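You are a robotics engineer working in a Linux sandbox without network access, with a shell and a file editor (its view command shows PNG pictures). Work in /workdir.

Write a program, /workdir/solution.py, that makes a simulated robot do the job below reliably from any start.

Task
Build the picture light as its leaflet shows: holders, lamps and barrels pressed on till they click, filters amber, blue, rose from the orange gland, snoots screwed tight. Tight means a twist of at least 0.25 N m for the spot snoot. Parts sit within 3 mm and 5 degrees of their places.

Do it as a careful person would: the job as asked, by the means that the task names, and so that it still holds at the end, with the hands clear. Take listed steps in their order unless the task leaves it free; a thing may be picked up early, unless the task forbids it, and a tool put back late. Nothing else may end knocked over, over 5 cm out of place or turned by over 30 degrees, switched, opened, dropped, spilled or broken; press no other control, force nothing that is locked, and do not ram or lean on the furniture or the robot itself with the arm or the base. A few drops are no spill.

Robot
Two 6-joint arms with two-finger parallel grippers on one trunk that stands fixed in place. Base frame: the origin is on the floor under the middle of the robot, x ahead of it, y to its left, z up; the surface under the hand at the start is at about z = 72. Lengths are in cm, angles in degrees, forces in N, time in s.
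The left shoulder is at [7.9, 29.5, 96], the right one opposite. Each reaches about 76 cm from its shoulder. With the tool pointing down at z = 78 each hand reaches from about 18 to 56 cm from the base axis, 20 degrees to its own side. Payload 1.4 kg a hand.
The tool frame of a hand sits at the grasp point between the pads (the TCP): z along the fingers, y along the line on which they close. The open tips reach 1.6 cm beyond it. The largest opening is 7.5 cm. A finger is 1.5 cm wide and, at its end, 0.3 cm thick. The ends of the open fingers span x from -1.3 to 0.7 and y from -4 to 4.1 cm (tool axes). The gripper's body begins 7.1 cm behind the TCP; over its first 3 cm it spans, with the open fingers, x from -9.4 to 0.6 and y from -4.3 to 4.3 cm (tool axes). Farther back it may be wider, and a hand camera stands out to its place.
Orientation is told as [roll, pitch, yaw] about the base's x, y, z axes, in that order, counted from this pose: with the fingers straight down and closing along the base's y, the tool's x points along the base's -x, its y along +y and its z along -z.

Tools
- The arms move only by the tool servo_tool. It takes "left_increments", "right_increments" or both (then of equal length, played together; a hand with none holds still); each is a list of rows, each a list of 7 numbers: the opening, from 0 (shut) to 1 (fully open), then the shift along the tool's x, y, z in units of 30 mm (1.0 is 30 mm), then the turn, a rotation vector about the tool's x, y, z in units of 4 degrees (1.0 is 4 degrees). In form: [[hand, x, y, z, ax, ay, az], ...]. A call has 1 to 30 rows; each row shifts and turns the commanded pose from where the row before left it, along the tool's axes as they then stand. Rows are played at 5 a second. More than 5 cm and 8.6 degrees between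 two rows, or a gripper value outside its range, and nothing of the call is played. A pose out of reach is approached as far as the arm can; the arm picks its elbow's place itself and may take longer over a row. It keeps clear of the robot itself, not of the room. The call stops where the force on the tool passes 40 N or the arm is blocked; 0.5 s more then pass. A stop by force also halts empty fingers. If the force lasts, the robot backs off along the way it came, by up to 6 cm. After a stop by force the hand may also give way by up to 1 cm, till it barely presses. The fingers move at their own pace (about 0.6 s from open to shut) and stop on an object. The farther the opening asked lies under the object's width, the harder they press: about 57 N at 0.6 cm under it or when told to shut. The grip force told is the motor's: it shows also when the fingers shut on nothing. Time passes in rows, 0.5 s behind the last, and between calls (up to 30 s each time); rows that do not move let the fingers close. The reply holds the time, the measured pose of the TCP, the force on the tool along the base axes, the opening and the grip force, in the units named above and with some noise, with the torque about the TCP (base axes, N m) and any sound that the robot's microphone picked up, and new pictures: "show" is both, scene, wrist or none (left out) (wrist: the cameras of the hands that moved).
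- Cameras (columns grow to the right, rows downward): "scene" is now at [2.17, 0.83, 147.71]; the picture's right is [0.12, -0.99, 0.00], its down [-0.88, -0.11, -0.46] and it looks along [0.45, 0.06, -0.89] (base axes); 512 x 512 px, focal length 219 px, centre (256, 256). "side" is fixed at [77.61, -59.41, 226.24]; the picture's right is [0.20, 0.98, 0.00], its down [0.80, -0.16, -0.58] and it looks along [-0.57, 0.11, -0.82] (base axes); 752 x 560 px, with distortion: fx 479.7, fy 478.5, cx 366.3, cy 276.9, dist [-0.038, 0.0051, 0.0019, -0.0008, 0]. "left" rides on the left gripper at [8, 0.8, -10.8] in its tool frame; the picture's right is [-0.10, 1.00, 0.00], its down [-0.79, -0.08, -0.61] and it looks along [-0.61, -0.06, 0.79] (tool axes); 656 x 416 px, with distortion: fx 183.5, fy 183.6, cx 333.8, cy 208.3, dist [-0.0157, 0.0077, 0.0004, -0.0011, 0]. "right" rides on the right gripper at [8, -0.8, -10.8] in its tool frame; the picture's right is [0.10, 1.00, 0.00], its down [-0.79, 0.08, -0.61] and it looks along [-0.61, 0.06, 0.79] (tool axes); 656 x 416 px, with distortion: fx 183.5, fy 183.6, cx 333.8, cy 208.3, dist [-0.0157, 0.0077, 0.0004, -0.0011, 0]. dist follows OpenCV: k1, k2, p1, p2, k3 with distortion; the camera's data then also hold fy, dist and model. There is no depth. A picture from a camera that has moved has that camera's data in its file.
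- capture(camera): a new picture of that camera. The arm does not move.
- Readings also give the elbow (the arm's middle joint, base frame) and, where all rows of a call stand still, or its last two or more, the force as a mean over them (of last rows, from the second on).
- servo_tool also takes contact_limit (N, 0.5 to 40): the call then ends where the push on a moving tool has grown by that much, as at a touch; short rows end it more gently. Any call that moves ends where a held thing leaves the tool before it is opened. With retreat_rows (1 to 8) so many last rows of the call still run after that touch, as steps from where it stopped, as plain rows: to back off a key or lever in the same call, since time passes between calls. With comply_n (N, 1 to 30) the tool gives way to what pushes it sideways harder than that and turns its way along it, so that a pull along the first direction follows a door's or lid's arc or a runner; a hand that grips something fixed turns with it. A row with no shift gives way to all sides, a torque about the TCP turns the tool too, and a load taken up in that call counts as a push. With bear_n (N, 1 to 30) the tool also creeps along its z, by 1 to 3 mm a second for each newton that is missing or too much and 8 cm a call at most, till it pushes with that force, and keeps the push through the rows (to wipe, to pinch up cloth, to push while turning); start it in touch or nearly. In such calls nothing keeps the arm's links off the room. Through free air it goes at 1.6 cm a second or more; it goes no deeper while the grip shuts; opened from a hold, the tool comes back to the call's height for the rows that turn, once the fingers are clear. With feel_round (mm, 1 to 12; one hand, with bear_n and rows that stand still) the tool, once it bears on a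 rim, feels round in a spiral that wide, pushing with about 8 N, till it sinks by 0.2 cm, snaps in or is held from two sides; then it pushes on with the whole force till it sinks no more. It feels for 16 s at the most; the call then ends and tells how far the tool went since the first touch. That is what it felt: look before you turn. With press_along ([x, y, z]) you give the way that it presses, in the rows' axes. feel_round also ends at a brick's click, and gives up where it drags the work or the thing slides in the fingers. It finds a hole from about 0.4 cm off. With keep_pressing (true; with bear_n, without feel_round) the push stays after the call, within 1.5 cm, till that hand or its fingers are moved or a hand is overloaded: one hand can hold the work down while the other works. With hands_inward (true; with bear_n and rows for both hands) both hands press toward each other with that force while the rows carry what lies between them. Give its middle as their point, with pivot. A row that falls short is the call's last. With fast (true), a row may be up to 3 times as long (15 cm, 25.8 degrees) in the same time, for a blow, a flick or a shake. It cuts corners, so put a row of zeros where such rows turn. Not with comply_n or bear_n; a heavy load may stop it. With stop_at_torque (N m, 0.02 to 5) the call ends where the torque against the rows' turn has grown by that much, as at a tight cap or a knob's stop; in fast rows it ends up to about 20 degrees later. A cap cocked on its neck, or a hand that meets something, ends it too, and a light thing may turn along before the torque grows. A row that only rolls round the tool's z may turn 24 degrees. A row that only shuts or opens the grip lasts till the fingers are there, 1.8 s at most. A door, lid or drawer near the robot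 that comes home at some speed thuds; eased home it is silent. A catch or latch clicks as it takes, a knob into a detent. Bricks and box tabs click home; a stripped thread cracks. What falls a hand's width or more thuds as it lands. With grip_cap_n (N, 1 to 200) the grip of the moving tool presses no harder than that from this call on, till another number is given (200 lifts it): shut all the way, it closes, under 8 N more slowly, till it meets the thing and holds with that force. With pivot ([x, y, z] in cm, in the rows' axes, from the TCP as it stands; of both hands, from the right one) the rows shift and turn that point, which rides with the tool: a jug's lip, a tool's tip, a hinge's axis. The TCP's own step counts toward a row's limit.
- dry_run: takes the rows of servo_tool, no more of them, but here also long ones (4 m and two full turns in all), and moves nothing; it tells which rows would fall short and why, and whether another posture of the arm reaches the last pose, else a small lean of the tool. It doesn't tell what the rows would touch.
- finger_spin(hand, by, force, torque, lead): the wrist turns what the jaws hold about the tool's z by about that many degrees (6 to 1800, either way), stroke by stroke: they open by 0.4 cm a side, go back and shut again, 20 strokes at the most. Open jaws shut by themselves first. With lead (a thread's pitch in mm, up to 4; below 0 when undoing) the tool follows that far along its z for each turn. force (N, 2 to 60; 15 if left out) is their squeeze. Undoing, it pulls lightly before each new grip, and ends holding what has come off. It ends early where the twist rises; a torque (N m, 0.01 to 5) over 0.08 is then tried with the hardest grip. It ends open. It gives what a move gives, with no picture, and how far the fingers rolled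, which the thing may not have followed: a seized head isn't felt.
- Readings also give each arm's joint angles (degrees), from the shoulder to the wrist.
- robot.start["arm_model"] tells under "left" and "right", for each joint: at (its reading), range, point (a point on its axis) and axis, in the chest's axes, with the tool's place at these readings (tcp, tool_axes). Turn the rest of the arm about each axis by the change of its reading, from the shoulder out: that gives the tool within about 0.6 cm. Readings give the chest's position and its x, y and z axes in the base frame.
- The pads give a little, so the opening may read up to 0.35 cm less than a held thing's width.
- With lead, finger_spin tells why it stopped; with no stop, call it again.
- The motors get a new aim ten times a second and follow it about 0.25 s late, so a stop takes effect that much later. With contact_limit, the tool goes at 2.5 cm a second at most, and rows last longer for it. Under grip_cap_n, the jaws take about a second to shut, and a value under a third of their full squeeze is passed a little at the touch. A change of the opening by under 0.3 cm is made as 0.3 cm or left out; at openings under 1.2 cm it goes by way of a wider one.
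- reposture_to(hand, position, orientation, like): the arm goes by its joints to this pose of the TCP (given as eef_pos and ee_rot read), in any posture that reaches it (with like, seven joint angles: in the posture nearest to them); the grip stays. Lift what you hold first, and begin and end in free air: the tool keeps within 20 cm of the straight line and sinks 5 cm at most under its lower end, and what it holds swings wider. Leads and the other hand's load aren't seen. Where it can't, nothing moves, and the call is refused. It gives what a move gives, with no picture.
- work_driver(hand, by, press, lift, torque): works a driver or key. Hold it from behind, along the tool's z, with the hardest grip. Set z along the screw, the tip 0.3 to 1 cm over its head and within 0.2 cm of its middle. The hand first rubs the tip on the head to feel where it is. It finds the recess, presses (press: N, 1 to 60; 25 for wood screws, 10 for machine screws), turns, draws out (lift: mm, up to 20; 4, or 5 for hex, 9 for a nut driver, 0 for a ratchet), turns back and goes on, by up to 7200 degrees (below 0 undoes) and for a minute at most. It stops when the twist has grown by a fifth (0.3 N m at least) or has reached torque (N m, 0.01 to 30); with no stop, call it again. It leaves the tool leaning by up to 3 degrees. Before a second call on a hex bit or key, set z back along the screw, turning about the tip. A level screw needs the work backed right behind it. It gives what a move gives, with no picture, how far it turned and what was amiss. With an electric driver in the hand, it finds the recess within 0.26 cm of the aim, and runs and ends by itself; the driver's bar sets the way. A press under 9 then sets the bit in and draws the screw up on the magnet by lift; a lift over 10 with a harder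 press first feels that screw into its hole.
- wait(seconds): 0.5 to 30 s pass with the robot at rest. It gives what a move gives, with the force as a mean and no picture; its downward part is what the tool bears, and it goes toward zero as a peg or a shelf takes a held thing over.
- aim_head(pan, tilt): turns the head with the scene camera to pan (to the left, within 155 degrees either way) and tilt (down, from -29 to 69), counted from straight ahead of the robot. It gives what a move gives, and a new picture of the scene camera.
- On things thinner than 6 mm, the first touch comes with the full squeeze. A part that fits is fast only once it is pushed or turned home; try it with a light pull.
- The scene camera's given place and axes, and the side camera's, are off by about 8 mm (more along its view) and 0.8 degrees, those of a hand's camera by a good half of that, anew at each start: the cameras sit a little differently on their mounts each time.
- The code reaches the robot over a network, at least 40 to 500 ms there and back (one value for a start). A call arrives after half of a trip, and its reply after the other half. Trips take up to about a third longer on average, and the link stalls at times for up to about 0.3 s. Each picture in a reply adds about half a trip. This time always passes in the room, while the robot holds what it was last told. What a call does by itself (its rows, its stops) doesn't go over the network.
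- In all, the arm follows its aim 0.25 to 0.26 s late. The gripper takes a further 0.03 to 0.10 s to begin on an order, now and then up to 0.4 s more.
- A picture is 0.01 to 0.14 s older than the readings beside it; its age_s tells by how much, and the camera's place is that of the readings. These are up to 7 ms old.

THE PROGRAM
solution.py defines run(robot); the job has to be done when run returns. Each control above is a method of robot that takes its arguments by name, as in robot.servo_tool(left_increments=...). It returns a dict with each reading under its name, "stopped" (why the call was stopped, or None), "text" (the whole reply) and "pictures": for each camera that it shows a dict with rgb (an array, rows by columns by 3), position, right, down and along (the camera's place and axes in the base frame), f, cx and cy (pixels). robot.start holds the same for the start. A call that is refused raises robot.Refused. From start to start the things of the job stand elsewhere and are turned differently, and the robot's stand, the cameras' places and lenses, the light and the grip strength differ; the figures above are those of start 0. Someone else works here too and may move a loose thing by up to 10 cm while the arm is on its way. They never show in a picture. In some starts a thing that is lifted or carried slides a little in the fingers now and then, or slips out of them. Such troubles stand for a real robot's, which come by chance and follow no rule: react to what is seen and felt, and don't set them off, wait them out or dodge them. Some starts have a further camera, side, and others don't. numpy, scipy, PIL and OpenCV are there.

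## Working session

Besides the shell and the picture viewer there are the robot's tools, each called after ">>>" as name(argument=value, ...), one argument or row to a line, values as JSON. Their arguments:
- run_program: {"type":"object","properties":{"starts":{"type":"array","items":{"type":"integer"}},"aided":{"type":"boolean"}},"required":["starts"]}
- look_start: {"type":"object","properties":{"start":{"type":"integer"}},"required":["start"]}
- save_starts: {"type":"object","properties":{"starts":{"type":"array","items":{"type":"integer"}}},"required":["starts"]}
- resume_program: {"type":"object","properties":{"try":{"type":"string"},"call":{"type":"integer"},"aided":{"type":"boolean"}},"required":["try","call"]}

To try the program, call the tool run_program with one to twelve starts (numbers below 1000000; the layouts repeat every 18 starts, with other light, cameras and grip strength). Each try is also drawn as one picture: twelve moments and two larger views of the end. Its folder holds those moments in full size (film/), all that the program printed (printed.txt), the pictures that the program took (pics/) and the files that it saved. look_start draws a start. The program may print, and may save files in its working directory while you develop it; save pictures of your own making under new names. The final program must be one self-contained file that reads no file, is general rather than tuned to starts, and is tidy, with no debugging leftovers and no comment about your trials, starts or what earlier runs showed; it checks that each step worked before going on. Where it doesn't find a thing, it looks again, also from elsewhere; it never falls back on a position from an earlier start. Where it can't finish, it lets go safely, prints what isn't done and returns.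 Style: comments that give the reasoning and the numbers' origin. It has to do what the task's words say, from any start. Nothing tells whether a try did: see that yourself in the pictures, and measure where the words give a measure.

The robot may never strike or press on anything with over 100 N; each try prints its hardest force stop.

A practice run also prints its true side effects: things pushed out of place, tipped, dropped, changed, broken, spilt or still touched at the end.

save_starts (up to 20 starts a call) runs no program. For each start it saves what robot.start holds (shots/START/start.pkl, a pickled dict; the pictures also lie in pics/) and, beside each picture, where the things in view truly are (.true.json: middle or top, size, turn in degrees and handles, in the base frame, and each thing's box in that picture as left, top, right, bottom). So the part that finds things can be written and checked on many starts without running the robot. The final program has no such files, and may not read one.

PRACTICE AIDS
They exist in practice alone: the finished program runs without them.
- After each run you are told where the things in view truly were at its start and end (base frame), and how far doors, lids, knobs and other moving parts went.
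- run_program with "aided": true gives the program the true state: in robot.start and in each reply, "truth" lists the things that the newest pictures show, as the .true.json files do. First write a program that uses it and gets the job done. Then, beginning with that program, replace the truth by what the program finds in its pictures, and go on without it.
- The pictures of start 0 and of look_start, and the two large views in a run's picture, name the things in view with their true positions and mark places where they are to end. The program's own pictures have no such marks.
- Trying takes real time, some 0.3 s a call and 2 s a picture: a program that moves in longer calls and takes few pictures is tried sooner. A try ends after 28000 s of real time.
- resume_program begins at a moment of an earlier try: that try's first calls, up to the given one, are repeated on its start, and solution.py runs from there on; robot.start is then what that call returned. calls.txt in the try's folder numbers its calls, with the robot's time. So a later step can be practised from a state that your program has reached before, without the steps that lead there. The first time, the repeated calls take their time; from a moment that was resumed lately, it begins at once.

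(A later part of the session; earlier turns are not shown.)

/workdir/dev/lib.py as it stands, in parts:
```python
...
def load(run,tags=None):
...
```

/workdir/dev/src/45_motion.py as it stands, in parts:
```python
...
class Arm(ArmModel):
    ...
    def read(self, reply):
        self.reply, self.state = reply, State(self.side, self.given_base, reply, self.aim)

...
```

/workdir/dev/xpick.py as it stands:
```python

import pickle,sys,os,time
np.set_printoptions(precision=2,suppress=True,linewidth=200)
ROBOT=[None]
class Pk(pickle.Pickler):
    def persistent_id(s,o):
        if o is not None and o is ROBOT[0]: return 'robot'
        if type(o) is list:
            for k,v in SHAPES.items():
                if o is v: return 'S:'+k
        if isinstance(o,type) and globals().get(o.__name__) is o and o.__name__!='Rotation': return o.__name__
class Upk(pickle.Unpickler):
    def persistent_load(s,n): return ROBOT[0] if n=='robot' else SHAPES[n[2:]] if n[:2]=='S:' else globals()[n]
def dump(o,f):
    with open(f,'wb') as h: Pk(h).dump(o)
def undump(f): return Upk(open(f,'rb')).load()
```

>>> run_program(
  starts=[0,3,18],
)

```text
start 0: the program ran to its end; ended at 64 s after 424 calls; force stops 0; side effects: none; picture: runs/036_start0/film.png
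truly, at the start (base frame, cm): ceiling bar middle [34.9, 5.8, 74.5], turned -89.0 degrees; amber filter middle [19.8, 2.1, 73.9], turned -14.0 degrees; blue filter middle [21.2, -6.7, 73.9], turned 89.0 degrees; rose filter middle [45.9, 1.7, 73.9], turned -91.0 degrees; lamp holder middle [22.2, -23.4, 76.2], turned -104.0 degrees; spot lamp middle [47.1, 29.6, 75.0], turned 62.0 degrees; spot barrel middle [18.5, -14.5, 75.7], turned 82.0 degrees; spot snoot middle [19.5, 43.2, 75.0], turned 11.0 degrees; lamp holder middle [45.6, -9.6, 76.2], turned -64.0 degrees; spot lamp middle [25.7, 22.6, 75.0], turned 7.0 degrees; spot barrel middle [35.8, -20.1, 75.7], turned 172.0 degrees; spot snoot middle [46.1, 18.2, 75.0], turned 43.0 degrees; lamp holder middle [40.8, -38.0, 73.9], turned 178.0 degrees; spot lamp middle [21.7, 16.5, 75.0], turned 169.0 degrees; spot barrel middle [46.1, -23.7, 75.7], turned -113.0 degrees; spot snoot middle [36.0, 36.7, 75.0], turned 105.0 degrees
truly, at the end (base frame, cm): ceiling bar middle [34.9, 5.8, 74.5], turned -89.0 degrees; amber filter middle [19.8, 2.1, 73.9], turned -14.0 degrees; blue filter middle [21.2, -6.7, 73.9], turned 89.0 degrees; rose filter middle [45.9, 1.7, 73.9], turned -91.0 degrees; lamp holder middle [22.2, -23.4, 76.2], turned -104.0 degrees; spot lamp middle [47.1, 29.6, 75.0], turned 62.0 degrees; spot barrel middle [18.5, -14.5, 75.7], turned 82.0 degrees; spot snoot middle [19.5, 43.2, 75.0], turned 11.0 degrees; lamp holder middle [45.6, -9.6, 76.2], turned -64.0 degrees; spot lamp middle [25.7, 22.6, 75.0], turned 7.0 degrees; spot barrel middle [35.8, -20.1, 75.7], turned 172.0 degrees; spot snoot middle [46.1, 18.2, 75.0], turned 43.0 degrees; lamp holder middle [40.8, -38.0, 73.9], turned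 178.0 degrees; spot lamp middle [21.7, 16.5, 75.0], turned 169.0 degrees; spot barrel middle [46.1, -23.7, 75.7], turned -113.0 degrees; spot snoot middle [36.0, 36.7, 75.0], turned 105.0 degrees

start 3: the program ran to its end; ended at 129 s after 424 calls; force stops 0; side effects: none; picture: runs/036_start3/film.png
truly, at the start (base frame, cm): ceiling bar middle [50.0, 1.0, 74.5], turned -91.0 degrees; amber filter middle [37.9, -1.8, 73.9], turned 17.0 degrees; blue filter middle [60.7, -14.2, 73.9], turned 167.0 degrees; rose filter middle [39.8, 16.3, 73.9], turned -142.0 degrees; lamp holder middle [39.0, -18.2, 76.2], turned -12.0 degrees; spot lamp middle [51.0, 21.5, 74.5], turned 21.0 degrees; spot barrel middle [37.1, 5.4, 75.7], turned -11.0 degrees; spot snoot middle [37.8, 37.1, 75.0], turned -169.0 degrees; lamp holder middle [42.1, -26.9, 75.1], turned 6.0 degrees; spot lamp middle [32.5, 13.2, 75.0], turned 18.0 degrees; spot barrel middle [46.2, -21.0, 75.7], turned 88.0 degrees; spot snoot middle [50.4, 41.4, 74.6], turned 87.0 degrees; lamp holder middle [60.8, -44.9, 74.6], turned -84.0 degrees; spot lamp middle [62.8, 14.5, 75.0], turned -168.0 degrees; spot barrel middle [54.6, -24.9, 75.7], turned -118.0 degrees; spot snoot middle [59.1, 35.1, 75.0], turned -66.0 degrees
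truly, at the end (base frame, cm): ceiling bar middle [50.0, 1.0, 74.5], turned -91.0 degrees; amber filter middle [37.9, -1.8, 73.9], turned 17.0 degrees; blue filter middle [60.7, -14.2, 73.9], turned 167.0 degrees; rose filter middle [39.8, 16.3, 73.9], turned -142.0 degrees; lamp holder middle [39.0, -18.2, 76.2], turned -12.0 degrees; spot lamp middle [51.0, 21.5, 74.5], turned 21.0 degrees; spot barrel middle [37.1, 5.4, 75.7], turned -11.0 degrees; spot snoot middle [37.8, 37.1, 75.0], turned -169.0 degrees; lamp holder middle [42.1, -26.9, 75.1], turned 6.0 degrees; spot lamp middle [32.5, 13.2, 75.0], turned 18.0 degrees; spot barrel middle [46.2, -21.0, 75.7], turned 88.0 degrees; spot snoot middle [50.4, 41.4, 74.6], turned 87.0 degrees; lamp holder middle [60.8, -44.9, 74.6], turned -84.0 degrees; spot lamp middle [62.8, 14.5, 75.0], turned -168.0 degrees; spot barrel middle [54.6, -24.9, 75.7], turned -118.0 degrees; spot snoot middle [59.1, 35.1, 75.0], turned -66.0 degrees

start 18: the program ran to its end; ended at 145 s after 424 calls; force stops 0; side effects: none; picture: runs/036_start18/film.png
truly, at the start (base frame, cm): ceiling bar middle [34.9, 5.8, 74.5], turned -89.0 degrees; amber filter middle [19.8, 2.1, 73.9], turned -14.0 degrees; blue filter middle [21.2, -6.7, 73.9], turned 89.0 degrees; rose filter middle [45.9, 1.7, 73.9], turned -91.0 degrees; lamp holder middle [22.2, -23.4, 76.2], turned -104.0 degrees; spot lamp middle [47.1, 29.6, 75.0], turned 62.0 degrees; spot barrel middle [18.5, -14.4, 75.7], turned 82.0 degrees; spot snoot middle [19.5, 43.2, 75.0], turned 11.0 degrees; lamp holder middle [45.6, -9.6, 76.2], turned -64.0 degrees; spot lamp middle [25.7, 22.6, 75.0], turned 7.0 degrees; spot barrel middle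 [35.8, -20.0, 75.7], turned 172.0 degrees; spot snoot middle [46.1, 18.2, 75.0], turned 43.0 degrees; lamp holder middle [40.8, -38.0, 73.9], turned 178.0 degrees; spot lamp middle [21.7, 16.5, 75.0], turned 169.0 degrees; spot barrel middle [46.1, -23.7, 75.7], turned -113.0 degrees; spot snoot middle [36.0, 36.7, 75.0], turned 105.0 degrees
truly, at the end (base frame, cm): ceiling bar middle [34.9, 5.8, 74.5], turned -89.0 degrees; amber filter middle [19.8, 2.1, 73.9], turned -14.0 degrees; blue filter middle [21.2, -6.7, 73.9], turned 89.0 degrees; rose filter middle [45.9, 1.7, 73.9], turned -91.0 degrees; lamp holder middle [22.2, -23.4, 76.2], turned -104.0 degrees; spot lamp middle [47.1, 29.6, 75.0], turned 62.0 degrees; spot barrel middle [18.5, -14.4, 75.7], turned 82.0 degrees; spot snoot middle [19.5, 43.2, 75.0], turned 11.0 degrees; lamp holder middle [45.6, -9.6, 76.2], turned -64.0 degrees; spot lamp middle [25.7, 22.6, 75.0], turned 7.0 degrees; spot barrel middle [35.8, -20.0, 75.7], turned 172.0 degrees; spot snoot middle [46.1, 18.2, 75.0], turned 43.0 degrees; lamp holder middle [40.8, -38.0, 73.9], turned 178.0 degrees; spot lamp middle [21.7, 16.5, 75.0], turned 169.0 degrees; spot barrel middle [46.1, -23.7, 75.7], turned -113.0 degrees; spot snoot middle [36.0, 36.7, 75.0], turned 105.0 degrees
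```

```bash
cd /workdir; cat > dev/t37.py <<'E'
exec(open('/workdir/dev/off.py').read())
import re,collections
from scipy.optimize import least_squares
D=sum([pickle.load(open('/workdir/runs/036_start%d/probe.pkl'%n,'rb')) for n in(0,3,18)],[])
pickle.dump(D,open('/workdir/dev/probe.pkl','wb'))
print([d[3][:330] for d in D if 'fall short' in d[3]][1])
print(collections.Counter(m for d in D for m in set(re.findall(r'row \d+: ([a-z\' ]+)',d[3]))).most_common(5))
E
python3 dev/t37.py
```

```text
right hand would fall short: row 30 (row 30: the arm would meet the robot's body; short by 0.6 cm and 0.0 degrees; no clear posture reaches the last pose from here; it does with the tool turned by [-4.0, 13.0, -6.0] degrees about the base axes)
[("the arm would meet the robot's body", 682), ('the arm would meet the other arm', 1)]
```

```bash
cd /workdir; wc -l dev/src/*; cat dev/go.sh dev/mk.sh; ls dev | head -100
```

```text
    13 dev/src/00_head.py
   139 dev/src/10_kin.py
   137 dev/src/20_solids.py
    40 dev/src/25_shapes.py
    40 dev/src/27_hand.py
   158 dev/src/30_view.py
    59 dev/src/32_fit.py
    62 dev/src/40_arm.py
   136 dev/src/45_motion.py
    86 dev/src/48_travel.py
   134 dev/src/50_calib.py
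    68 dev/src/55_bench.py
   227 dev/src/60_plan.py
   161 dev/src/70_handling.py
   212 dev/src/75_mount.py
   108 dev/src/77_screw.py
    53 dev/src/80_survey.py
   227 dev/src/82_find.py
   211 dev/src/90_main.py
  2271 total
#!/bin/bash
# go.sh [upto] [resume]
(cat /workdir/dev/xdo.py; echo "RESUME=${2:-None}"; echo "def main(robot,B,S): job(robot,B,S,${1:-7})") | /workdir/dev/mk.sh
#!/bin/bash
(cat /workdir/dev/src/*.py /workdir/dev/xpick.py /workdir/dev/xbase.py; cat) > /workdir/solution.py
python3 -m pyflakes /workdir/solution.py 2>/dev/null | grep -i undefined; python3 -m py_compile /workdir/solution.py
alltruth.pkl
alltruth.py
ba.pkl
ba.py
cloud.npy
det.py
edges_all.pkl
fake0.py
fitarm.py
free_all.pkl
geo1.pkl
geo1.py
go.sh
hist.py
kin.py
lagfit.py
lay.py
lay2.py
lib.py
m.png
m2.png
main_survey.py
mk.sh
mont.py
off.py
old
ortho.py
probe.pkl
scenes0.png
scenes1.png
sfm.py
shapes_fit.py
src
stiff.py
sub.py
t21.py
t22.py
t23.py
t24.py
t25.py
t26.py
t27.py
t30.py
t31.py
t32.py
t33.py
t34.py
t35.py
t36.py
t37.py
tagm.py
tracks.pkl
undef.py
xbase.py
xdo.py
xpick.py
```

```bash
cd /workdir; cat dev/src/00_head.py dev/src/10_kin.py dev/src/20_solids.py
```

```text
"""Build the three-spot picture light with two soft arms and their hand cameras."""
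from collections import namedtuple
from contextlib import suppress
from functools import cached_property
from itertools import islice, permutations

import cv2
import numpy as np
from scipy.optimize import linprog
from scipy.signal import fftconvolve
from scipy.spatial import ConvexHull
from scipy.spatial.transform import Rotation


# ---------------------------------------------------------------------------
# Poses and arm kinematics (cm and degrees; a pose is a 4 x 4 matrix)
# ---------------------------------------------------------------------------

X, Y, Z = np.eye(3)
FINGERS_DOWN = np.diag([-1.0, 1.0, -1.0])


def turn(axis, degrees):
    """Rotation matrix (or a stack of them) about the axis numbered 0, 1 or 2."""
    angle = np.radians(degrees)
    i, j = (axis + 1) % 3, (axis + 2) % 3
    matrix = np.zeros(np.shape(angle) + (3, 3))
    matrix[..., axis, axis] = 1
    matrix[..., i, i] = matrix[..., j, j] = np.cos(angle)
    matrix[..., j, i] = np.sin(angle)
    matrix[..., i, j] = -np.sin(angle)
    return matrix


def from_vector(degrees):
    return Rotation.from_rotvec(np.radians(degrees)).as_matrix()


def to_vector(matrix):
    return np.degrees(Rotation.from_matrix(matrix).as_rotvec())


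def pose(place=(0, 0, 0), rotation=np.eye(3)):
    place, rotation = np.asarray(place, float), np.asarray(rotation, float)
    result = np.zeros(np.broadcast_shapes(place.shape[:-1], rotation.shape[:-2]) + (4, 4))
    result[..., :3, :3], result[..., :3, 3], result[..., 3, 3] = rotation, place, 1
    return result


def inverse(frame):
    back = np.swapaxes(frame[..., :3, :3], -1, -2)
    return pose(-(back @ frame[..., :3, 3:])[..., 0], back)


def apply(frame, points):
    return points @ np.swapaxes(frame[..., :3, :3], -1, -2) + frame[..., None, :3, 3]


def shifted(frame, shift):
    return pose(shift) @ frame


def nudged(frame, step):
    """The frame moved by step[:3] and turned about its own origin by step[3:]."""
    return pose(frame[:3, 3] + step[:3], from_vector(step[3:]) @ frame[:3, :3])


def between(first, last, share):
    rotation = from_vector(share * to_vector(last[:3, :3] @ first[:3, :3].T))
    return pose(first[:3, 3] + share * (last[:3, 3] - first[:3, 3]), rotation @ first[:3, :3])


def unit(vectors):
    return vectors / np.maximum(np.linalg.norm(vectors, axis=-1, keepdims=True), 1e-9)


def lattice(reach, step):
    """Level points round the origin, on a square grid."""
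    steps = np.arange(-round(reach / step), round(reach / step) + 1) * step
    return np.stack(np.meshgrid(steps, steps, [0], indexing="ij"), -1).reshape(-1, 3)


def wrapped(angle, period=360.0):
    return (angle + period / 2) % period - period / 2


def heading(vector):
    return np.degrees(np.arctan2(vector[..., 1], vector[..., 0]))


def angle_between(first, second):
    return np.degrees(np.arccos(np.clip(np.sum(unit(first) * unit(second), -1), -1, 1)))


# The links, read from robot.start["arm_model"] with the upper arm upright and the
# fingers down. Joints are counted alike on both arms: swing, shoulder, elbow, wrist
# pitch, wrist tilt, roll; the three pitch joints as the robot reads them.
LINKS = np.array([[0, 0, 0], [2, 0, 0], [0, 0, 26.4], [24.5, 0, 6], [0, 0, -7.4], [0, 0, 0]])
JOINT_AXES = (2, 1, 1, 1, 0, 2)
JOINT_ZERO = np.array([0, 0, 90, 90, 0, 0])
TOOL_IN_WRIST = np.array([-4.4, 0, -16.63])
# The joints' ranges less 5 degrees for the errors of the readings. The elbow stays 22
# degrees short of straight, where the robot's own solver begins to cut poses short.
JOINT_LOW = np.array([-100, -30, 36, -83, -70, -112])
JOINT_HIGH = np.array([100, 110, 168, 83, 70, 112])


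def joint_frames(base, joints):
    """The frames of the six joints and of the tool; joints may be a stack."""
    frame, frames = base, []
    for k, (link, axis) in enumerate(zip(LINKS, JOINT_AXES)):
        frame = frame @ pose(link, turn(axis, joints[..., k] - JOINT_ZERO[k]))
        frames.append(frame)
    return frames + [frame @ pose(TOOL_IN_WRIST, FINGERS_DOWN)]


def forward(base, joints):
    return joint_frames(base, np.asarray(joints, float))[-1]


def backward(base, tool):
    """Closed-form inverse kinematics, elbow up; out of reach, the elbow comes out straight."""
    tool = inverse(base) @ tool
    wrist_axes = tool[..., :3, :3] @ FINGERS_DOWN
    wrist = tool[..., :3, 3] - wrist_axes @ TOOL_IN_WRIST
    swing = heading(wrist)
    local = turn(2, -swing) @ wrist_axes
    pitch = np.arctan2(local[..., 0, 2], local[..., 2, 2])
    tilt = -np.arcsin(np.clip(local[..., 1, 2], -1, 1))
    roll = np.arctan2(local[..., 1, 0], local[..., 1, 1])
    out = np.hypot(wrist[..., 0], wrist[..., 1]) - LINKS[1, 0] - LINKS[4, 2] * np.sin(pitch)
    up = wrist[..., 2] - LINKS[4, 2] * np.cos(pitch)
    upper, fore = LINKS[2, 2], np.linalg.norm(LINKS[3])
    bend = np.arccos(np.clip((out**2 + up**2 - upper**2 - fore**2) / (2 * upper * fore), -1, 1))
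    shoulder = np.arctan2(out, up) - np.arctan2(fore * np.sin(bend), upper + fore * np.cos(bend))
    elbow = bend + np.arctan2(LINKS[3, 2], LINKS[3, 0])
    rest = np.degrees([shoulder, elbow, np.pi + pitch - shoulder - elbow, tilt, roll])
    return np.stack([swing, *rest], -1)


def joint_room(joints):
    """Degrees left to the nearest end of a joint's range (negative: out of reach)."""
    return np.minimum(joints - JOINT_LOW, JOINT_HIGH - joints).min(-1)


def jacobian(base, joints, point):
    """Shift of a point on the hand (cm) and turn of the hand (degrees) per joint degree."""
    frames = joint_frames(base, joints)
    axes = np.array([frame[:3, axis] for frame, axis in zip(frames, JOINT_AXES)])
    levers = point - np.array([frame[:3, 3] for frame in frames[:6]])
    return np.vstack([np.radians(np.cross(axes, levers)).T, axes.T])


# ---------------------------------------------------------------------------
# Solid models: they say what a camera should see and what a hand would hit
# ---------------------------------------------------------------------------

(UNKNOWN, HAND, WOOD, RACK, TABLE, BLACK, WHITE, GREY, METAL, HOLE, LED, GLAND,
 AMBER, BLUE, ROSE, DULL, MAT) = range(17)


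class Solid:
    """A convex solid round the given corners, less any convex holes."""

    def __init__(self, corners, side, top=None, holes=()):
        self.corners, self.holes = np.asarray(corners, float), list(holes)
        hull = ConvexHull(self.corners)
        _, first, face = np.unique(hull.equations.round(5) + 0.0, axis=0,
                                   return_index=True, return_inverse=True)
        self.normals, self.offsets = hull.equations[first, :3], hull.equations[first, 3]
        self.paints = np.where(self.normals[:, 2] > 0.999, side if top is None else top, side)
        self.side = side
        ends, faces = [], []
        for i, neighbours in enumerate(hull.neighbors):
            for j in neighbours[(neighbours > i) & (face[neighbours] != face[i])]:
                ends.append(np.intersect1d(hull.simplices[i], hull.simplices[j]))
                faces.append((face[i], face[j]))
        self.edge_ends, self.edge_faces = self.corners[np.array(ends)], np.array(faces)
        low, high = self.corners.min(0), self.corners.max(0)
        self.rims = [np.clip(hole.edge_ends[np.all(beyond, 1)], low, high) for hole in self.holes
                     for beyond in (hole.edge_ends[:, :, 2] > high[2], hole.edge_ends[:, :, 2] < low[2])]
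        self.middle = (low + high) / 2
        self.radius = np.linalg.norm(self.corners - self.middle, axis=1).max()

    def crossing(self, eye, rays):
        """Where rays from the eye enter and leave the solid, and the face they enter by."""
        slope = rays @ self.normals.T
        reach = -(self.normals @ eye + self.offsets) / np.where(np.abs(slope) < 1e-9, 1e-9, slope)
        entering = np.where(slope < -1e-9, reach, -np.inf)
        return entering.max(1), np.where(slope >= -1e-9, reach, np.inf).min(1), entering.argmax(1)

    def hit(self, eye, rays):
        near, far, face = self.crossing(eye, rays)
        paint = self.paints[face]
        for hole in self.holes:
            start, end, _ = hole.crossing(eye, rays)
            inside = (start <= near) & (near < end)
            near, paint = np.where(inside, end, near), np.where(inside, hole.side, paint)
        return np.where((near < far) & (near > 0), near, np.inf), paint

    def distance(self, points):
        """A lower bound of the distance from the solid (negative inside)."""
        return (points @ self.normals.T + self.offsets).max(-1)

    def edges(self, eye):
        """The ends of the edges that may show from the eye."""
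        facing = (self.normals @ eye + self.offsets > 0)[self.edge_faces]
        paints = self.paints[self.edge_faces]
        shown = (facing[:, 0] != facing[:, 1]) | (facing[:, 0] & (paints[:, 0] != paints[:, 1]))
        flat = np.abs(self.edge_ends[:, 0, 2] - self.edge_ends[:, 1, 2]) < 1e-6
        return np.concatenate([self.edge_ends[shown | (facing.any(1) & flat)], *self.rims])


def block(length, width, low, high, side, top=None, holes=(), at=(0, 0)):
    corners = [(at[0] + x * length / 2, at[1] + y * width / 2, z)
               for x in (-1, 1) for y in (-1, 1) for z in (low, high)]
    return Solid(corners, side, top, holes)


def drum(rings, side, top=None, holes=(), sides=24):
    """A solid of revolution through rings of (diameter, height)."""
    angles = np.arange(sides) * 2 * np.pi / sides
    # The polygon's sides and corners lie equally far inside and outside the circle.
    scale = 1 / (1 + np.cos(np.pi / sides))
    corners = [(diameter * scale * np.cos(a), diameter * scale * np.sin(a), z)
               for diameter, z in rings for a in angles]
    return Solid(corners, side, top, holes)


def cylinder(diameter, low, high, side, top=None, holes=()):
    return drum([(diameter, low), (diameter, high)], side, top, holes)


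class Thing:
    """A kind of thing at a pose; a part's origin is the middle of its underside."""

    def __init__(self, kind, frame, solids=None):
        self.kind, self.frame = kind, frame
        self.solids = SHAPES[kind] if solids is None else solids
        self.corners = np.concatenate([solid.corners for solid in self.solids])

    def at(self, frame):
        return Thing(self.kind, frame, self.solids)

    @property
    def middle(self):
        return (self.frame @ np.r_[(self.corners.min(0) + self.corners.max(0)) / 2, 1])[:3]

    def distance(self, points):
        local = (points - self.frame[:3, 3]) @ self.frame[:3, :3]
        return np.min([solid.distance(local) for solid in self.solids], 0)


def clearance(points, things, radii=0.0, enough=3.0):
    """The room that each set of points (or balls) has from the things, up to `enough`."""
    flat, radii = points.reshape(-1, 3), np.broadcast_to(radii, points.shape[:-1]).ravel()
    room = np.full(len(flat), float(enough))
    span = enough + radii.max(initial=0)
    low, high = flat.min(0, initial=np.inf) - span, flat.max(0, initial=-np.inf) + span
    for thing in things:
        corners = apply(thing.frame, thing.corners)
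        if np.any(corners.min(0) > high) or np.any(corners.max(0) < low):
            continue
        outside = np.maximum(corners.min(0) - flat, flat - corners.max(0)).max(1)
        near = np.flatnonzero(outside - radii < room)
        if len(near):
            distance = np.maximum(thing.distance(flat[near]), outside[near])
            room[near] = np.minimum(room[near], distance - radii[near])
    return room.reshape(points.shape[:-1]).min(-1)


def cast(eye, rays, things):
    """Distance, paint and number of the thing that each unit ray meets first."""
    depth = np.full(len(rays), np.inf)
    paint, owner = np.full(len(rays), UNKNOWN), np.full(len(rays), -1)
    for number, thing in enumerate(things):
        axes = thing.frame[:3, :3]
        own_eye, own_rays = (eye - thing.frame[:3, 3]) @ axes, rays @ axes
        for solid in thing.solids:
            towards = solid.middle - own_eye
            aimed = np.flatnonzero(towards @ towards - np.maximum(own_rays @ towards, 0)**2
                                   < solid.radius**2)
            if len(aimed):
                near, colour = solid.hit(own_eye, own_rays[aimed])
                closer = near < depth[aimed]
                chosen = aimed[closer]
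                depth[chosen], paint[chosen], owner[chosen] = near[closer], colour[closer], number
    return depth, paint, owner
```

```bash
cd /workdir; cat dev/src/25_shapes.py dev/src/27_hand.py dev/src/30_view.py dev/src/32_fit.py
```

```text
# All sizes were measured by fitting these models to close pictures of the parts.
TABLE_TOP, BOARD_TOP, BAR_HEIGHT, PITCH = 72.0, 73.2, 2.6, 11.0


def rack(x, width, slot_length, slot_width):
    slots = [block(slot_length, slot_width, 0.05, 2, HOLE, at=(x, y - 0.38)) for y in (-9.42, 0, 9.42)]
    return block(width, 25.8, 0, 1.12, RACK, holes=slots, at=(x, -0.38))


def filter_shape(colour):
    return [cylinder(4.0, 0, 0.6, colour), cylinder(4.7, 0.6, 1.4, colour)]


SHAPES = {
    "board": [block(79.7, 31.75, -1.2, 0, WOOD), rack(34.5, 6.0, 4.15, 1.78), rack(-25.97, 3.92, 1.76, 1.13)],
    "desk": [block(91, 39.5, -2, -1.19, TABLE, at=(1, -1.75)), block(14, 48, -2, -1.2, MAT, at=(50.5, 2.5))],
    "feeder": [block(12, 11.8, -1.2, 6.2, MAT), block(6, 9, 6.2, 6.3, WHITE, at=(0, -3.85))],
    "stamp": [block(4.4, 5.6, -1.2, 1.2, WOOD)], "pastels": [block(4.8, 8.5, -1.2, 1, MAT, WHITE)],
    "gland": [block(1.6, 1.3, 0.65, 1.95, GLAND, at=(-17.3, 0))],
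    "bar": [block(33, 6.8, 0, BAR_HEIGHT, GREY, WHITE,
                  [block(4.08, 1.69, 1.4, 3, HOLE, at=(x, 0)) for x in (-PITCH, 0, PITCH)])],
    "holder": [block(4.0, 1.5, 0, 1.2, BLACK), block(5.2, 2.5, 1.2, 2.5, BLACK), cylinder(1.4, 2.5, 4, METAL),
               cylinder(5, 4, 5, BLACK), cylinder(4.05, 5, 5.95, WHITE, holes=[block(1.72, 1.0, 5, 7, HOLE)])],
    "lamp": [block(1.58, 1.0, 0.4, 1.0, WHITE), cylinder(2.2, 0.99, 1, DULL),
             drum([(2.2, 1), (3.15, 2.2), (3.45, 3.2), (3.45, 3.49)], METAL),
             cylinder(3.05, 3.2, 3.5, WHITE), cylinder(0.85, 3.2, 3.51, LED),
             *(block(0.12, 0.12, 0, 0.4, METAL, at=(x, 0)) for x in (-0.265, 0.265))],
    "barrel": [cylinder(5, 0, 4.95, WHITE, holes=[cylinder(4.25, -1, 6, HOLE)])],
    "amber": filter_shape(AMBER), "blue": filter_shape(BLUE), "rose": filter_shape(ROSE),
    "snoot": [drum([(5.73, 0), (5.73, 2), (4.7, 2.4)], BLACK,
                   holes=[cylinder(4.1, -1, 5, BLACK), cylinder(5.2, -1, 1.8, BLACK)]),
              cylinder(4.7, 2.4, 3.6, BLACK, holes=[cylinder(4.1, -1, 5, BLACK)])]}
# From afar the lamp's bright rim is too thin to tell from its face, and inside the tubes it is too dark to see the floor.
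FAR_SHAPES = {
    **SHAPES,
    "lamp": [SHAPES["lamp"][0], SHAPES["lamp"][4], drum([(2.2, 1), (3.15, 2.2), (3.45, 3.2), (3.45, 3.5)], METAL, WHITE)],
    "barrel": [cylinder(5, 0, 4.95, WHITE, holes=[cylinder(4.25, -1, 2.4, HOLE), cylinder(4.25, 2.5, 6, HOLE)])],
    "snoot": [drum([(5.73, 0), (5.73, 2), (4.7, 2.4)], BLACK), cylinder(4.7, 2.4, 3.6, BLACK)]}

FULL_OPENING = 7.5
FINGER = np.array([(0.7, 0, 1.6), (-0.9, 0, 1.6), (0.7, 0.35, 1.6), (-0.9, 0.35, 1.6),
                   (0.7, 0, -7), (0.7, 2.4, -6), (-8, 0, -7), (-8, 2.4, -7)])
HAND_BODY = [block(10, 9.6, -10.1, -7.1, HAND, at=(-4.4, 0)), block(6.4, 6.4, -20, -10, HAND, at=(-4.4, 0)),
             block(3, 3.6, -13.4, -9.8, HAND, at=(8.6, 0)), block(9, 2, -13.6, -11.6, HAND, at=(3, 0))]


def hand_solids(width):
    return [Solid((FINGER + [0, width / 2, 0]) * [1, side, 1], HAND) for side in (-1, 1)] + HAND_BODY


def outline(solids, spacing):
    """Points along the edges of the solids."""
    points = [np.linspace(first, last, int(np.linalg.norm(last - first) / spacing) + 2)
              for solid in solids for first, last in solid.edge_ends]
    points = np.concatenate(points)
    return points[np.sort(np.unique(np.round(points / (0.25 * spacing)), axis=0, return_index=True)[1])]


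FINGER_POINTS = outline([Solid(FINGER, HAND)], 1.5)
# Besides the edges, the body's face between the fingers, which a part could poke into.
BODY_POINTS = np.concatenate([outline(HAND_BODY, 3.0), [(x, y, -7.1) for x in (-6, -3) for y in (-1.6, 1.6)]])


def finger_points(width):
    finger = FINGER_POINTS + [0, width / 2, 0]
    return np.concatenate([finger, finger * [1, -1, 1]])


def hand_points(width):
    return np.concatenate([finger_points(width), BODY_POINTS])


# The upper arm, forearm and wrist, each in the frame of the joint that it follows.
LIMBS = {1: [block(8, 9, -4, 30, HAND)],
         2: [block(31, 8, -3, 10, HAND, at=(12.5, 0))],
         3: [block(8, 9, -11, 4, HAND)],
         4: [block(9, 7, -6, 4, HAND)]}
LIMB_BALLS = {2: np.array([[16, 0, 6], [20, 0, 6]]), 3: np.array([[0, 0, 0], [0, 0, -4]]), 4: np.zeros((1, 3))}

# ---------------------------------------------------------------------------
# Pictures, and fitting a model's edges to them
# ---------------------------------------------------------------------------

# Usual colours of the paints, as tones. Only the direction of the change from one to another is
# used, so the light does not matter. Paints that mirror or vary are left out.
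COLOURS = np.full((17, 3), np.nan)
for _paint, _colour in {
        HAND: (45, 45, 48), WOOD: (165, 135, 88), RACK: (130, 82, 50), TABLE: (95, 103, 112),
        BLACK: (35, 35, 37), WHITE: (215, 215, 213), GREY: (160, 156, 150), HOLE: (85, 80, 72),
        LED: (200, 180, 80), GLAND: (190, 70, 25), AMBER: (225, 130, 35), BLUE: (40, 100, 190),
        ROSE: (230, 100, 160), MAT: (45, 70, 105)}.items():
    COLOURS[_paint] = np.log(np.add(_colour, 15))


class View:
    """One picture of a hand camera, with the readings that tell where it was taken."""

    def __init__(self, arm, picture, state):
        self.arm, self.state, self.rgb = arm, state, picture["rgb"]
        self.focal = np.array([picture["f"], picture.get("fy", picture["f"])])
        self.centre = np.array([picture["cx"], picture["cy"]]) - 0.4  # told from the first pixel's corner
        self.lens = np.array(picture.get("dist", np.zeros(5)), float)
        self.size = np.array(self.rgb.shape[1::-1])
        self.place()

    def place(self, camera=None):
        self.camera = self.arm.true_pose(self.state) @ self.arm.mount if camera is None else camera
        self.tool = self.camera @ inverse(self.arm.mount)
        self.hand = Thing("hand", self.tool, hand_solids(self.state.width))

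    @property
    def eye(self):
        return self.camera[:3, 3]

    @property
    def tones(self):
        """The colours' logarithms, in which differences are alike in light and shade."""
        return np.log(cv2.GaussianBlur(self.rgb.astype(np.float32), (0, 0), 1.0) + 15)

    @cached_property
    def slopes(self):
        """How the tones change along the columns and the rows."""
        return np.stack(np.gradient(self.tones, axis=(1, 0)), 2)

    def bent(self, flat):
        k1, k2, p1, p2, k3 = self.lens
        x, y = flat[..., 0], flat[..., 1]
        r2 = np.minimum(x * x + y * y, 6.0)  # the picture's corners are at 4.7
        radial = 1 + r2 * (k1 + r2 * (k2 + r2 * k3))
        return np.stack([x * radial + 2 * p1 * x * y + p2 * (r2 + 2 * x * x),
                         y * radial + p1 * (r2 + 2 * y * y) + 2 * p2 * x * y], -1)

    def pixels(self, points, camera=None):
        camera = self.camera if camera is None else camera
        local = (points - camera[:3, 3]) @ camera[:3, :3]
        return self.bent(local[..., :2] / np.maximum(local[..., 2:], 1e-3)) * self.focal + self.centre

    def rays(self, pixels):
        wanted = (pixels - self.centre) / self.focal
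        flat = wanted.copy()
        for _ in range(5):
            flat += 0.9 * (wanted - self.bent(flat))
        return unit(np.concatenate([flat, np.ones(flat.shape[:-1] + (1,))], -1)) @ self.camera[:3, :3].T

    def inside(self, pixels, border=0):
        return np.all((pixels >= border) & (pixels <= self.size - 1 - border), -1)

    def sample(self, pixels):
        spots = pixels.reshape(len(pixels), -1, 2).astype(np.float32)
        values = cv2.remap(self.rgb.astype(np.float32), spots, None, cv2.INTER_CUBIC,
                           borderMode=cv2.BORDER_REPLICATE)
        return values.reshape(pixels.shape[:-1] + (3,))


class Edges:
    """The model edges of a thing that show in a view, and where the picture has them."""

    def __init__(self, view, thing, others, reach, spacing=3.0):
        self.view = view
        self.points, self.normals, self.change = self.expected(view, thing, others, spacing)
        self.shown = len(self.points)
        self.targets, self.peaks = np.zeros((0, 2)), np.zeros(0)
        if self.shown:
            self.search(view.pixels(apply(thing.frame, self.points)), reach)

    @staticmethod
    def expected(view, thing, others, spacing):
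        own_eye = (view.eye - thing.frame[:3, 3]) @ thing.frame[:3, :3]
        ends = np.concatenate([solid.edges(own_eye) for solid in thing.solids])
        along = ends[:, 1] - ends[:, 0]
        distance = np.linalg.norm(ends.mean(1) - own_eye, axis=1)
        counts = np.linalg.norm(along, axis=1) / distance * view.focal[0] / spacing
        counts = np.clip(np.round(counts), 1, 60).astype(int)
        edge = np.repeat(np.arange(len(ends)), counts)
        share = (np.arange(len(edge)) - np.repeat(np.cumsum(counts) - counts, counts) + 0.5) / counts[edge]
        points = ends[edge, 0] + share[:, None] * along[edge]
        placed = apply(thing.frame, points)
        pixels = view.pixels(placed)
        tangent = view.pixels(apply(thing.frame, points + 0.02 * unit(along[edge]))) - pixels
        keep = view.inside(pixels, 4)
        points, placed, pixels = points[keep], placed[keep], pixels[keep]
        normals = unit(tangent[keep][:, ::-1] * [1, -1])
        # An edge counts if it is the nearest thing on its ray, with one paint on either
        # side of it for some pixels, so that no neighbouring edge draws it aside.
        steps = np.array([-1.8, -0.3, 0.3, 1.8])
        rays = view.rays((pixels + steps[:, None, None] * normals).reshape(-1, 2))
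        things = [thing, view.hand, *(other for other in others if other is not thing)]
        depth, paint, owner = (a.reshape(4, -1) for a in cast(view.eye, rays, things))
        nearest = np.minimum(depth[1], depth[2])
        keep = ((np.abs(nearest - np.linalg.norm(placed - view.eye, axis=1)) < 0.015 * nearest + 0.1)
                & (paint[1] != paint[2]) & (paint[0] == paint[1]) & (paint[2] == paint[3])
                & ~(paint == HAND).any(0) & (owner[1:3] == 0).any(0))
        return points[keep], normals[keep], (COLOURS[paint[2]] - COLOURS[paint[1]])[keep]

    def search(self, pixels, reach):
        steps = np.arange(-reach - 1, reach + 1.1, 0.5)
        across = steps[:, None, None] * self.normals[:, None, None]
        sideways = np.array([-1, 0, 1])[:, None] * (self.normals[:, ::-1] * [1, -1])[:, None, None]
        profile = self.view.sample(pixels[:, None, None] + across + sideways).mean(2)
        slope = profile[:, 2:] - profile[:, :-2]
        known = np.isfinite(self.change[:, :1])
        strength = np.where(known, np.sum(slope * unit(np.nan_to_num(self.change))[:, None], -1),
                            np.linalg.norm(slope, axis=-1))
        left, middle, right = strength[:, :-2], strength[:, 1:-1], strength[:, 2:]
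        peaks = np.where((middle >= left) & (middle > right), middle, 0)
        best = np.argmax(peaks * np.exp(-0.5 * (steps[2:-2] / reach)**2), 1)
        left, middle, right, peak = (a[np.arange(len(best)), best] for a in (left, middle, right, peaks))
        offset = steps[2:-2][best] + 0.25 * (right - left) / np.maximum(2 * middle - left - right, 1e-6)
        found = peak > 9  # grey levels a pixel; the grain stays under this
        self.points, self.normals, self.peaks = self.points[found], self.normals[found], peak[found]
        self.targets = pixels[found] + offset[found, None] * self.normals

    def misses(self, frame, camera=None):
        """How many pixels the edges of the thing at this pose lie off those found."""
        return np.sum((self.view.pixels(apply(frame, self.points), camera) - self.targets) * self.normals, -1)


def robust_step(misses, start, spread, scale, prior=None):
    """Improve the numbers in `start` so that misses(numbers), in pixels, gets small.

    Misses over `scale` count less and less. The numbers are drawn to `prior` (else to
    where they begin) within `spread`.
    """
    numbers = np.array(start, float)
    prior = numbers.copy() if prior is None else prior
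    now = misses(numbers)
    slopes = np.stack([misses(numbers + step) - now for step in 1e-3 * np.eye(len(numbers))], 1) / 1e-3
    step = np.zeros(len(numbers))
    for _ in range(6):
        # An edge point is good to 0.3 px, but neighbours err together: count it as 1 px.
        weights = 1 / (1 + ((now + slopes @ step) / scale)**2)**2
        weights *= min(1.0, 1.0 / scale)**2
        step = -np.linalg.solve((slopes.T * weights) @ slopes + np.diag(1 / spread**2),
                                (slopes.T * weights) @ now + (numbers - prior) / spread**2)
    return numbers + step



def edge_match(views, thing, others, shifts, apart=False):
    """How well the pictures bear out the thing's edges (up to 1), for each of these shifts of it.

    With `apart`, each picture counts at the shift that suits it best.
    """
    total, count = np.zeros(len(shifts)), 20  # a few edges alone prove nothing
    for view in views:
        points, normals, change = Edges.expected(view, thing, others, 4)
        moved = view.pixels(thing.middle + shifts) - view.pixels(thing.middle)
        pixels = np.round(view.pixels(apply(thing.frame, points)) + moved[:, None]).astype(int)
        columns, rows = np.moveaxis(np.clip(pixels, 0, view.size - 1), -1, 0)
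        slope = np.einsum("spdc,pd->spc", view.slopes[rows, columns], normals.astype(np.float32))
        known = np.isfinite(change[:, 0])
        strength = np.where(known, np.einsum("spc,pc->sp", slope, unit(np.nan_to_num(change))),
                            0.7 * np.linalg.norm(slope, axis=-1))
        weights = np.where(known, 1, 0.4)  # a mirror's outline may or may not show
        matches = np.tanh(strength / 0.12) @ weights
        total += matches.max() if apart else matches
        count += weights.sum()
    return total / count


def fit_things(views, things, others, spread, reaches, pivot=None):
    """Move the things together onto their edges in the views. Returns the share of edges that fit.

    They shift and turn within the spread (cm and degrees) along the axes of the pivot, which
    unless it is given lies at the first thing's middle and has the base's axes.
    """
    pivot = pose(things[0].middle) if pivot is None else pivot
    places, step = [inverse(pivot) @ thing.frame for thing in things], np.zeros(6)
    for reach in reaches:
        edges = [(Edges(view, thing, [*things, *others], reach, 2), place)
                 for view in views for thing, place in zip(things, places)]

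        def misses(numbers):
            moved = pivot @ nudged(pose(), numbers)
            return np.concatenate([own.misses(moved @ place) for own, place in edges])

        step = robust_step(misses, step, np.array(spread), max(reach / 2.5, 0.7), np.zeros(6))
        for thing, place in zip(things, places):
            thing.frame = pivot @ nudged(pose(), step) @ place
    return np.sum(np.abs(misses(step)) < 1) / max(sum(own.shown for own, _ in edges), 1)


def fit_camera(view, things, others, reaches=(4, 3, 2, 1.5), spread=(0.2, 0.2, 0.2, 0.25, 0.25, 0.25)):
    """Correct the view's camera by the edges of things that are known. Returns their shares that fit."""
    first, step = view.camera, np.zeros(6)
    for reach in reaches:
        edges = [Edges(view, thing, [*things, *others], reach, 4) for thing in things]

        def by_thing(numbers):
            return [own.misses(thing.frame, nudged(first, numbers)) for own, thing in zip(edges, things)]

        step = robust_step(lambda numbers: np.concatenate(by_thing(numbers)), step, np.array(spread),
                           max(reach / 2.5, 0.7), np.zeros(6))
        view.place(nudged(first, step))
    return np.array([np.sum(np.abs(misses) < 1) / max(own.shown, 1) for misses, own in zip(by_thing(step), edges)])
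```

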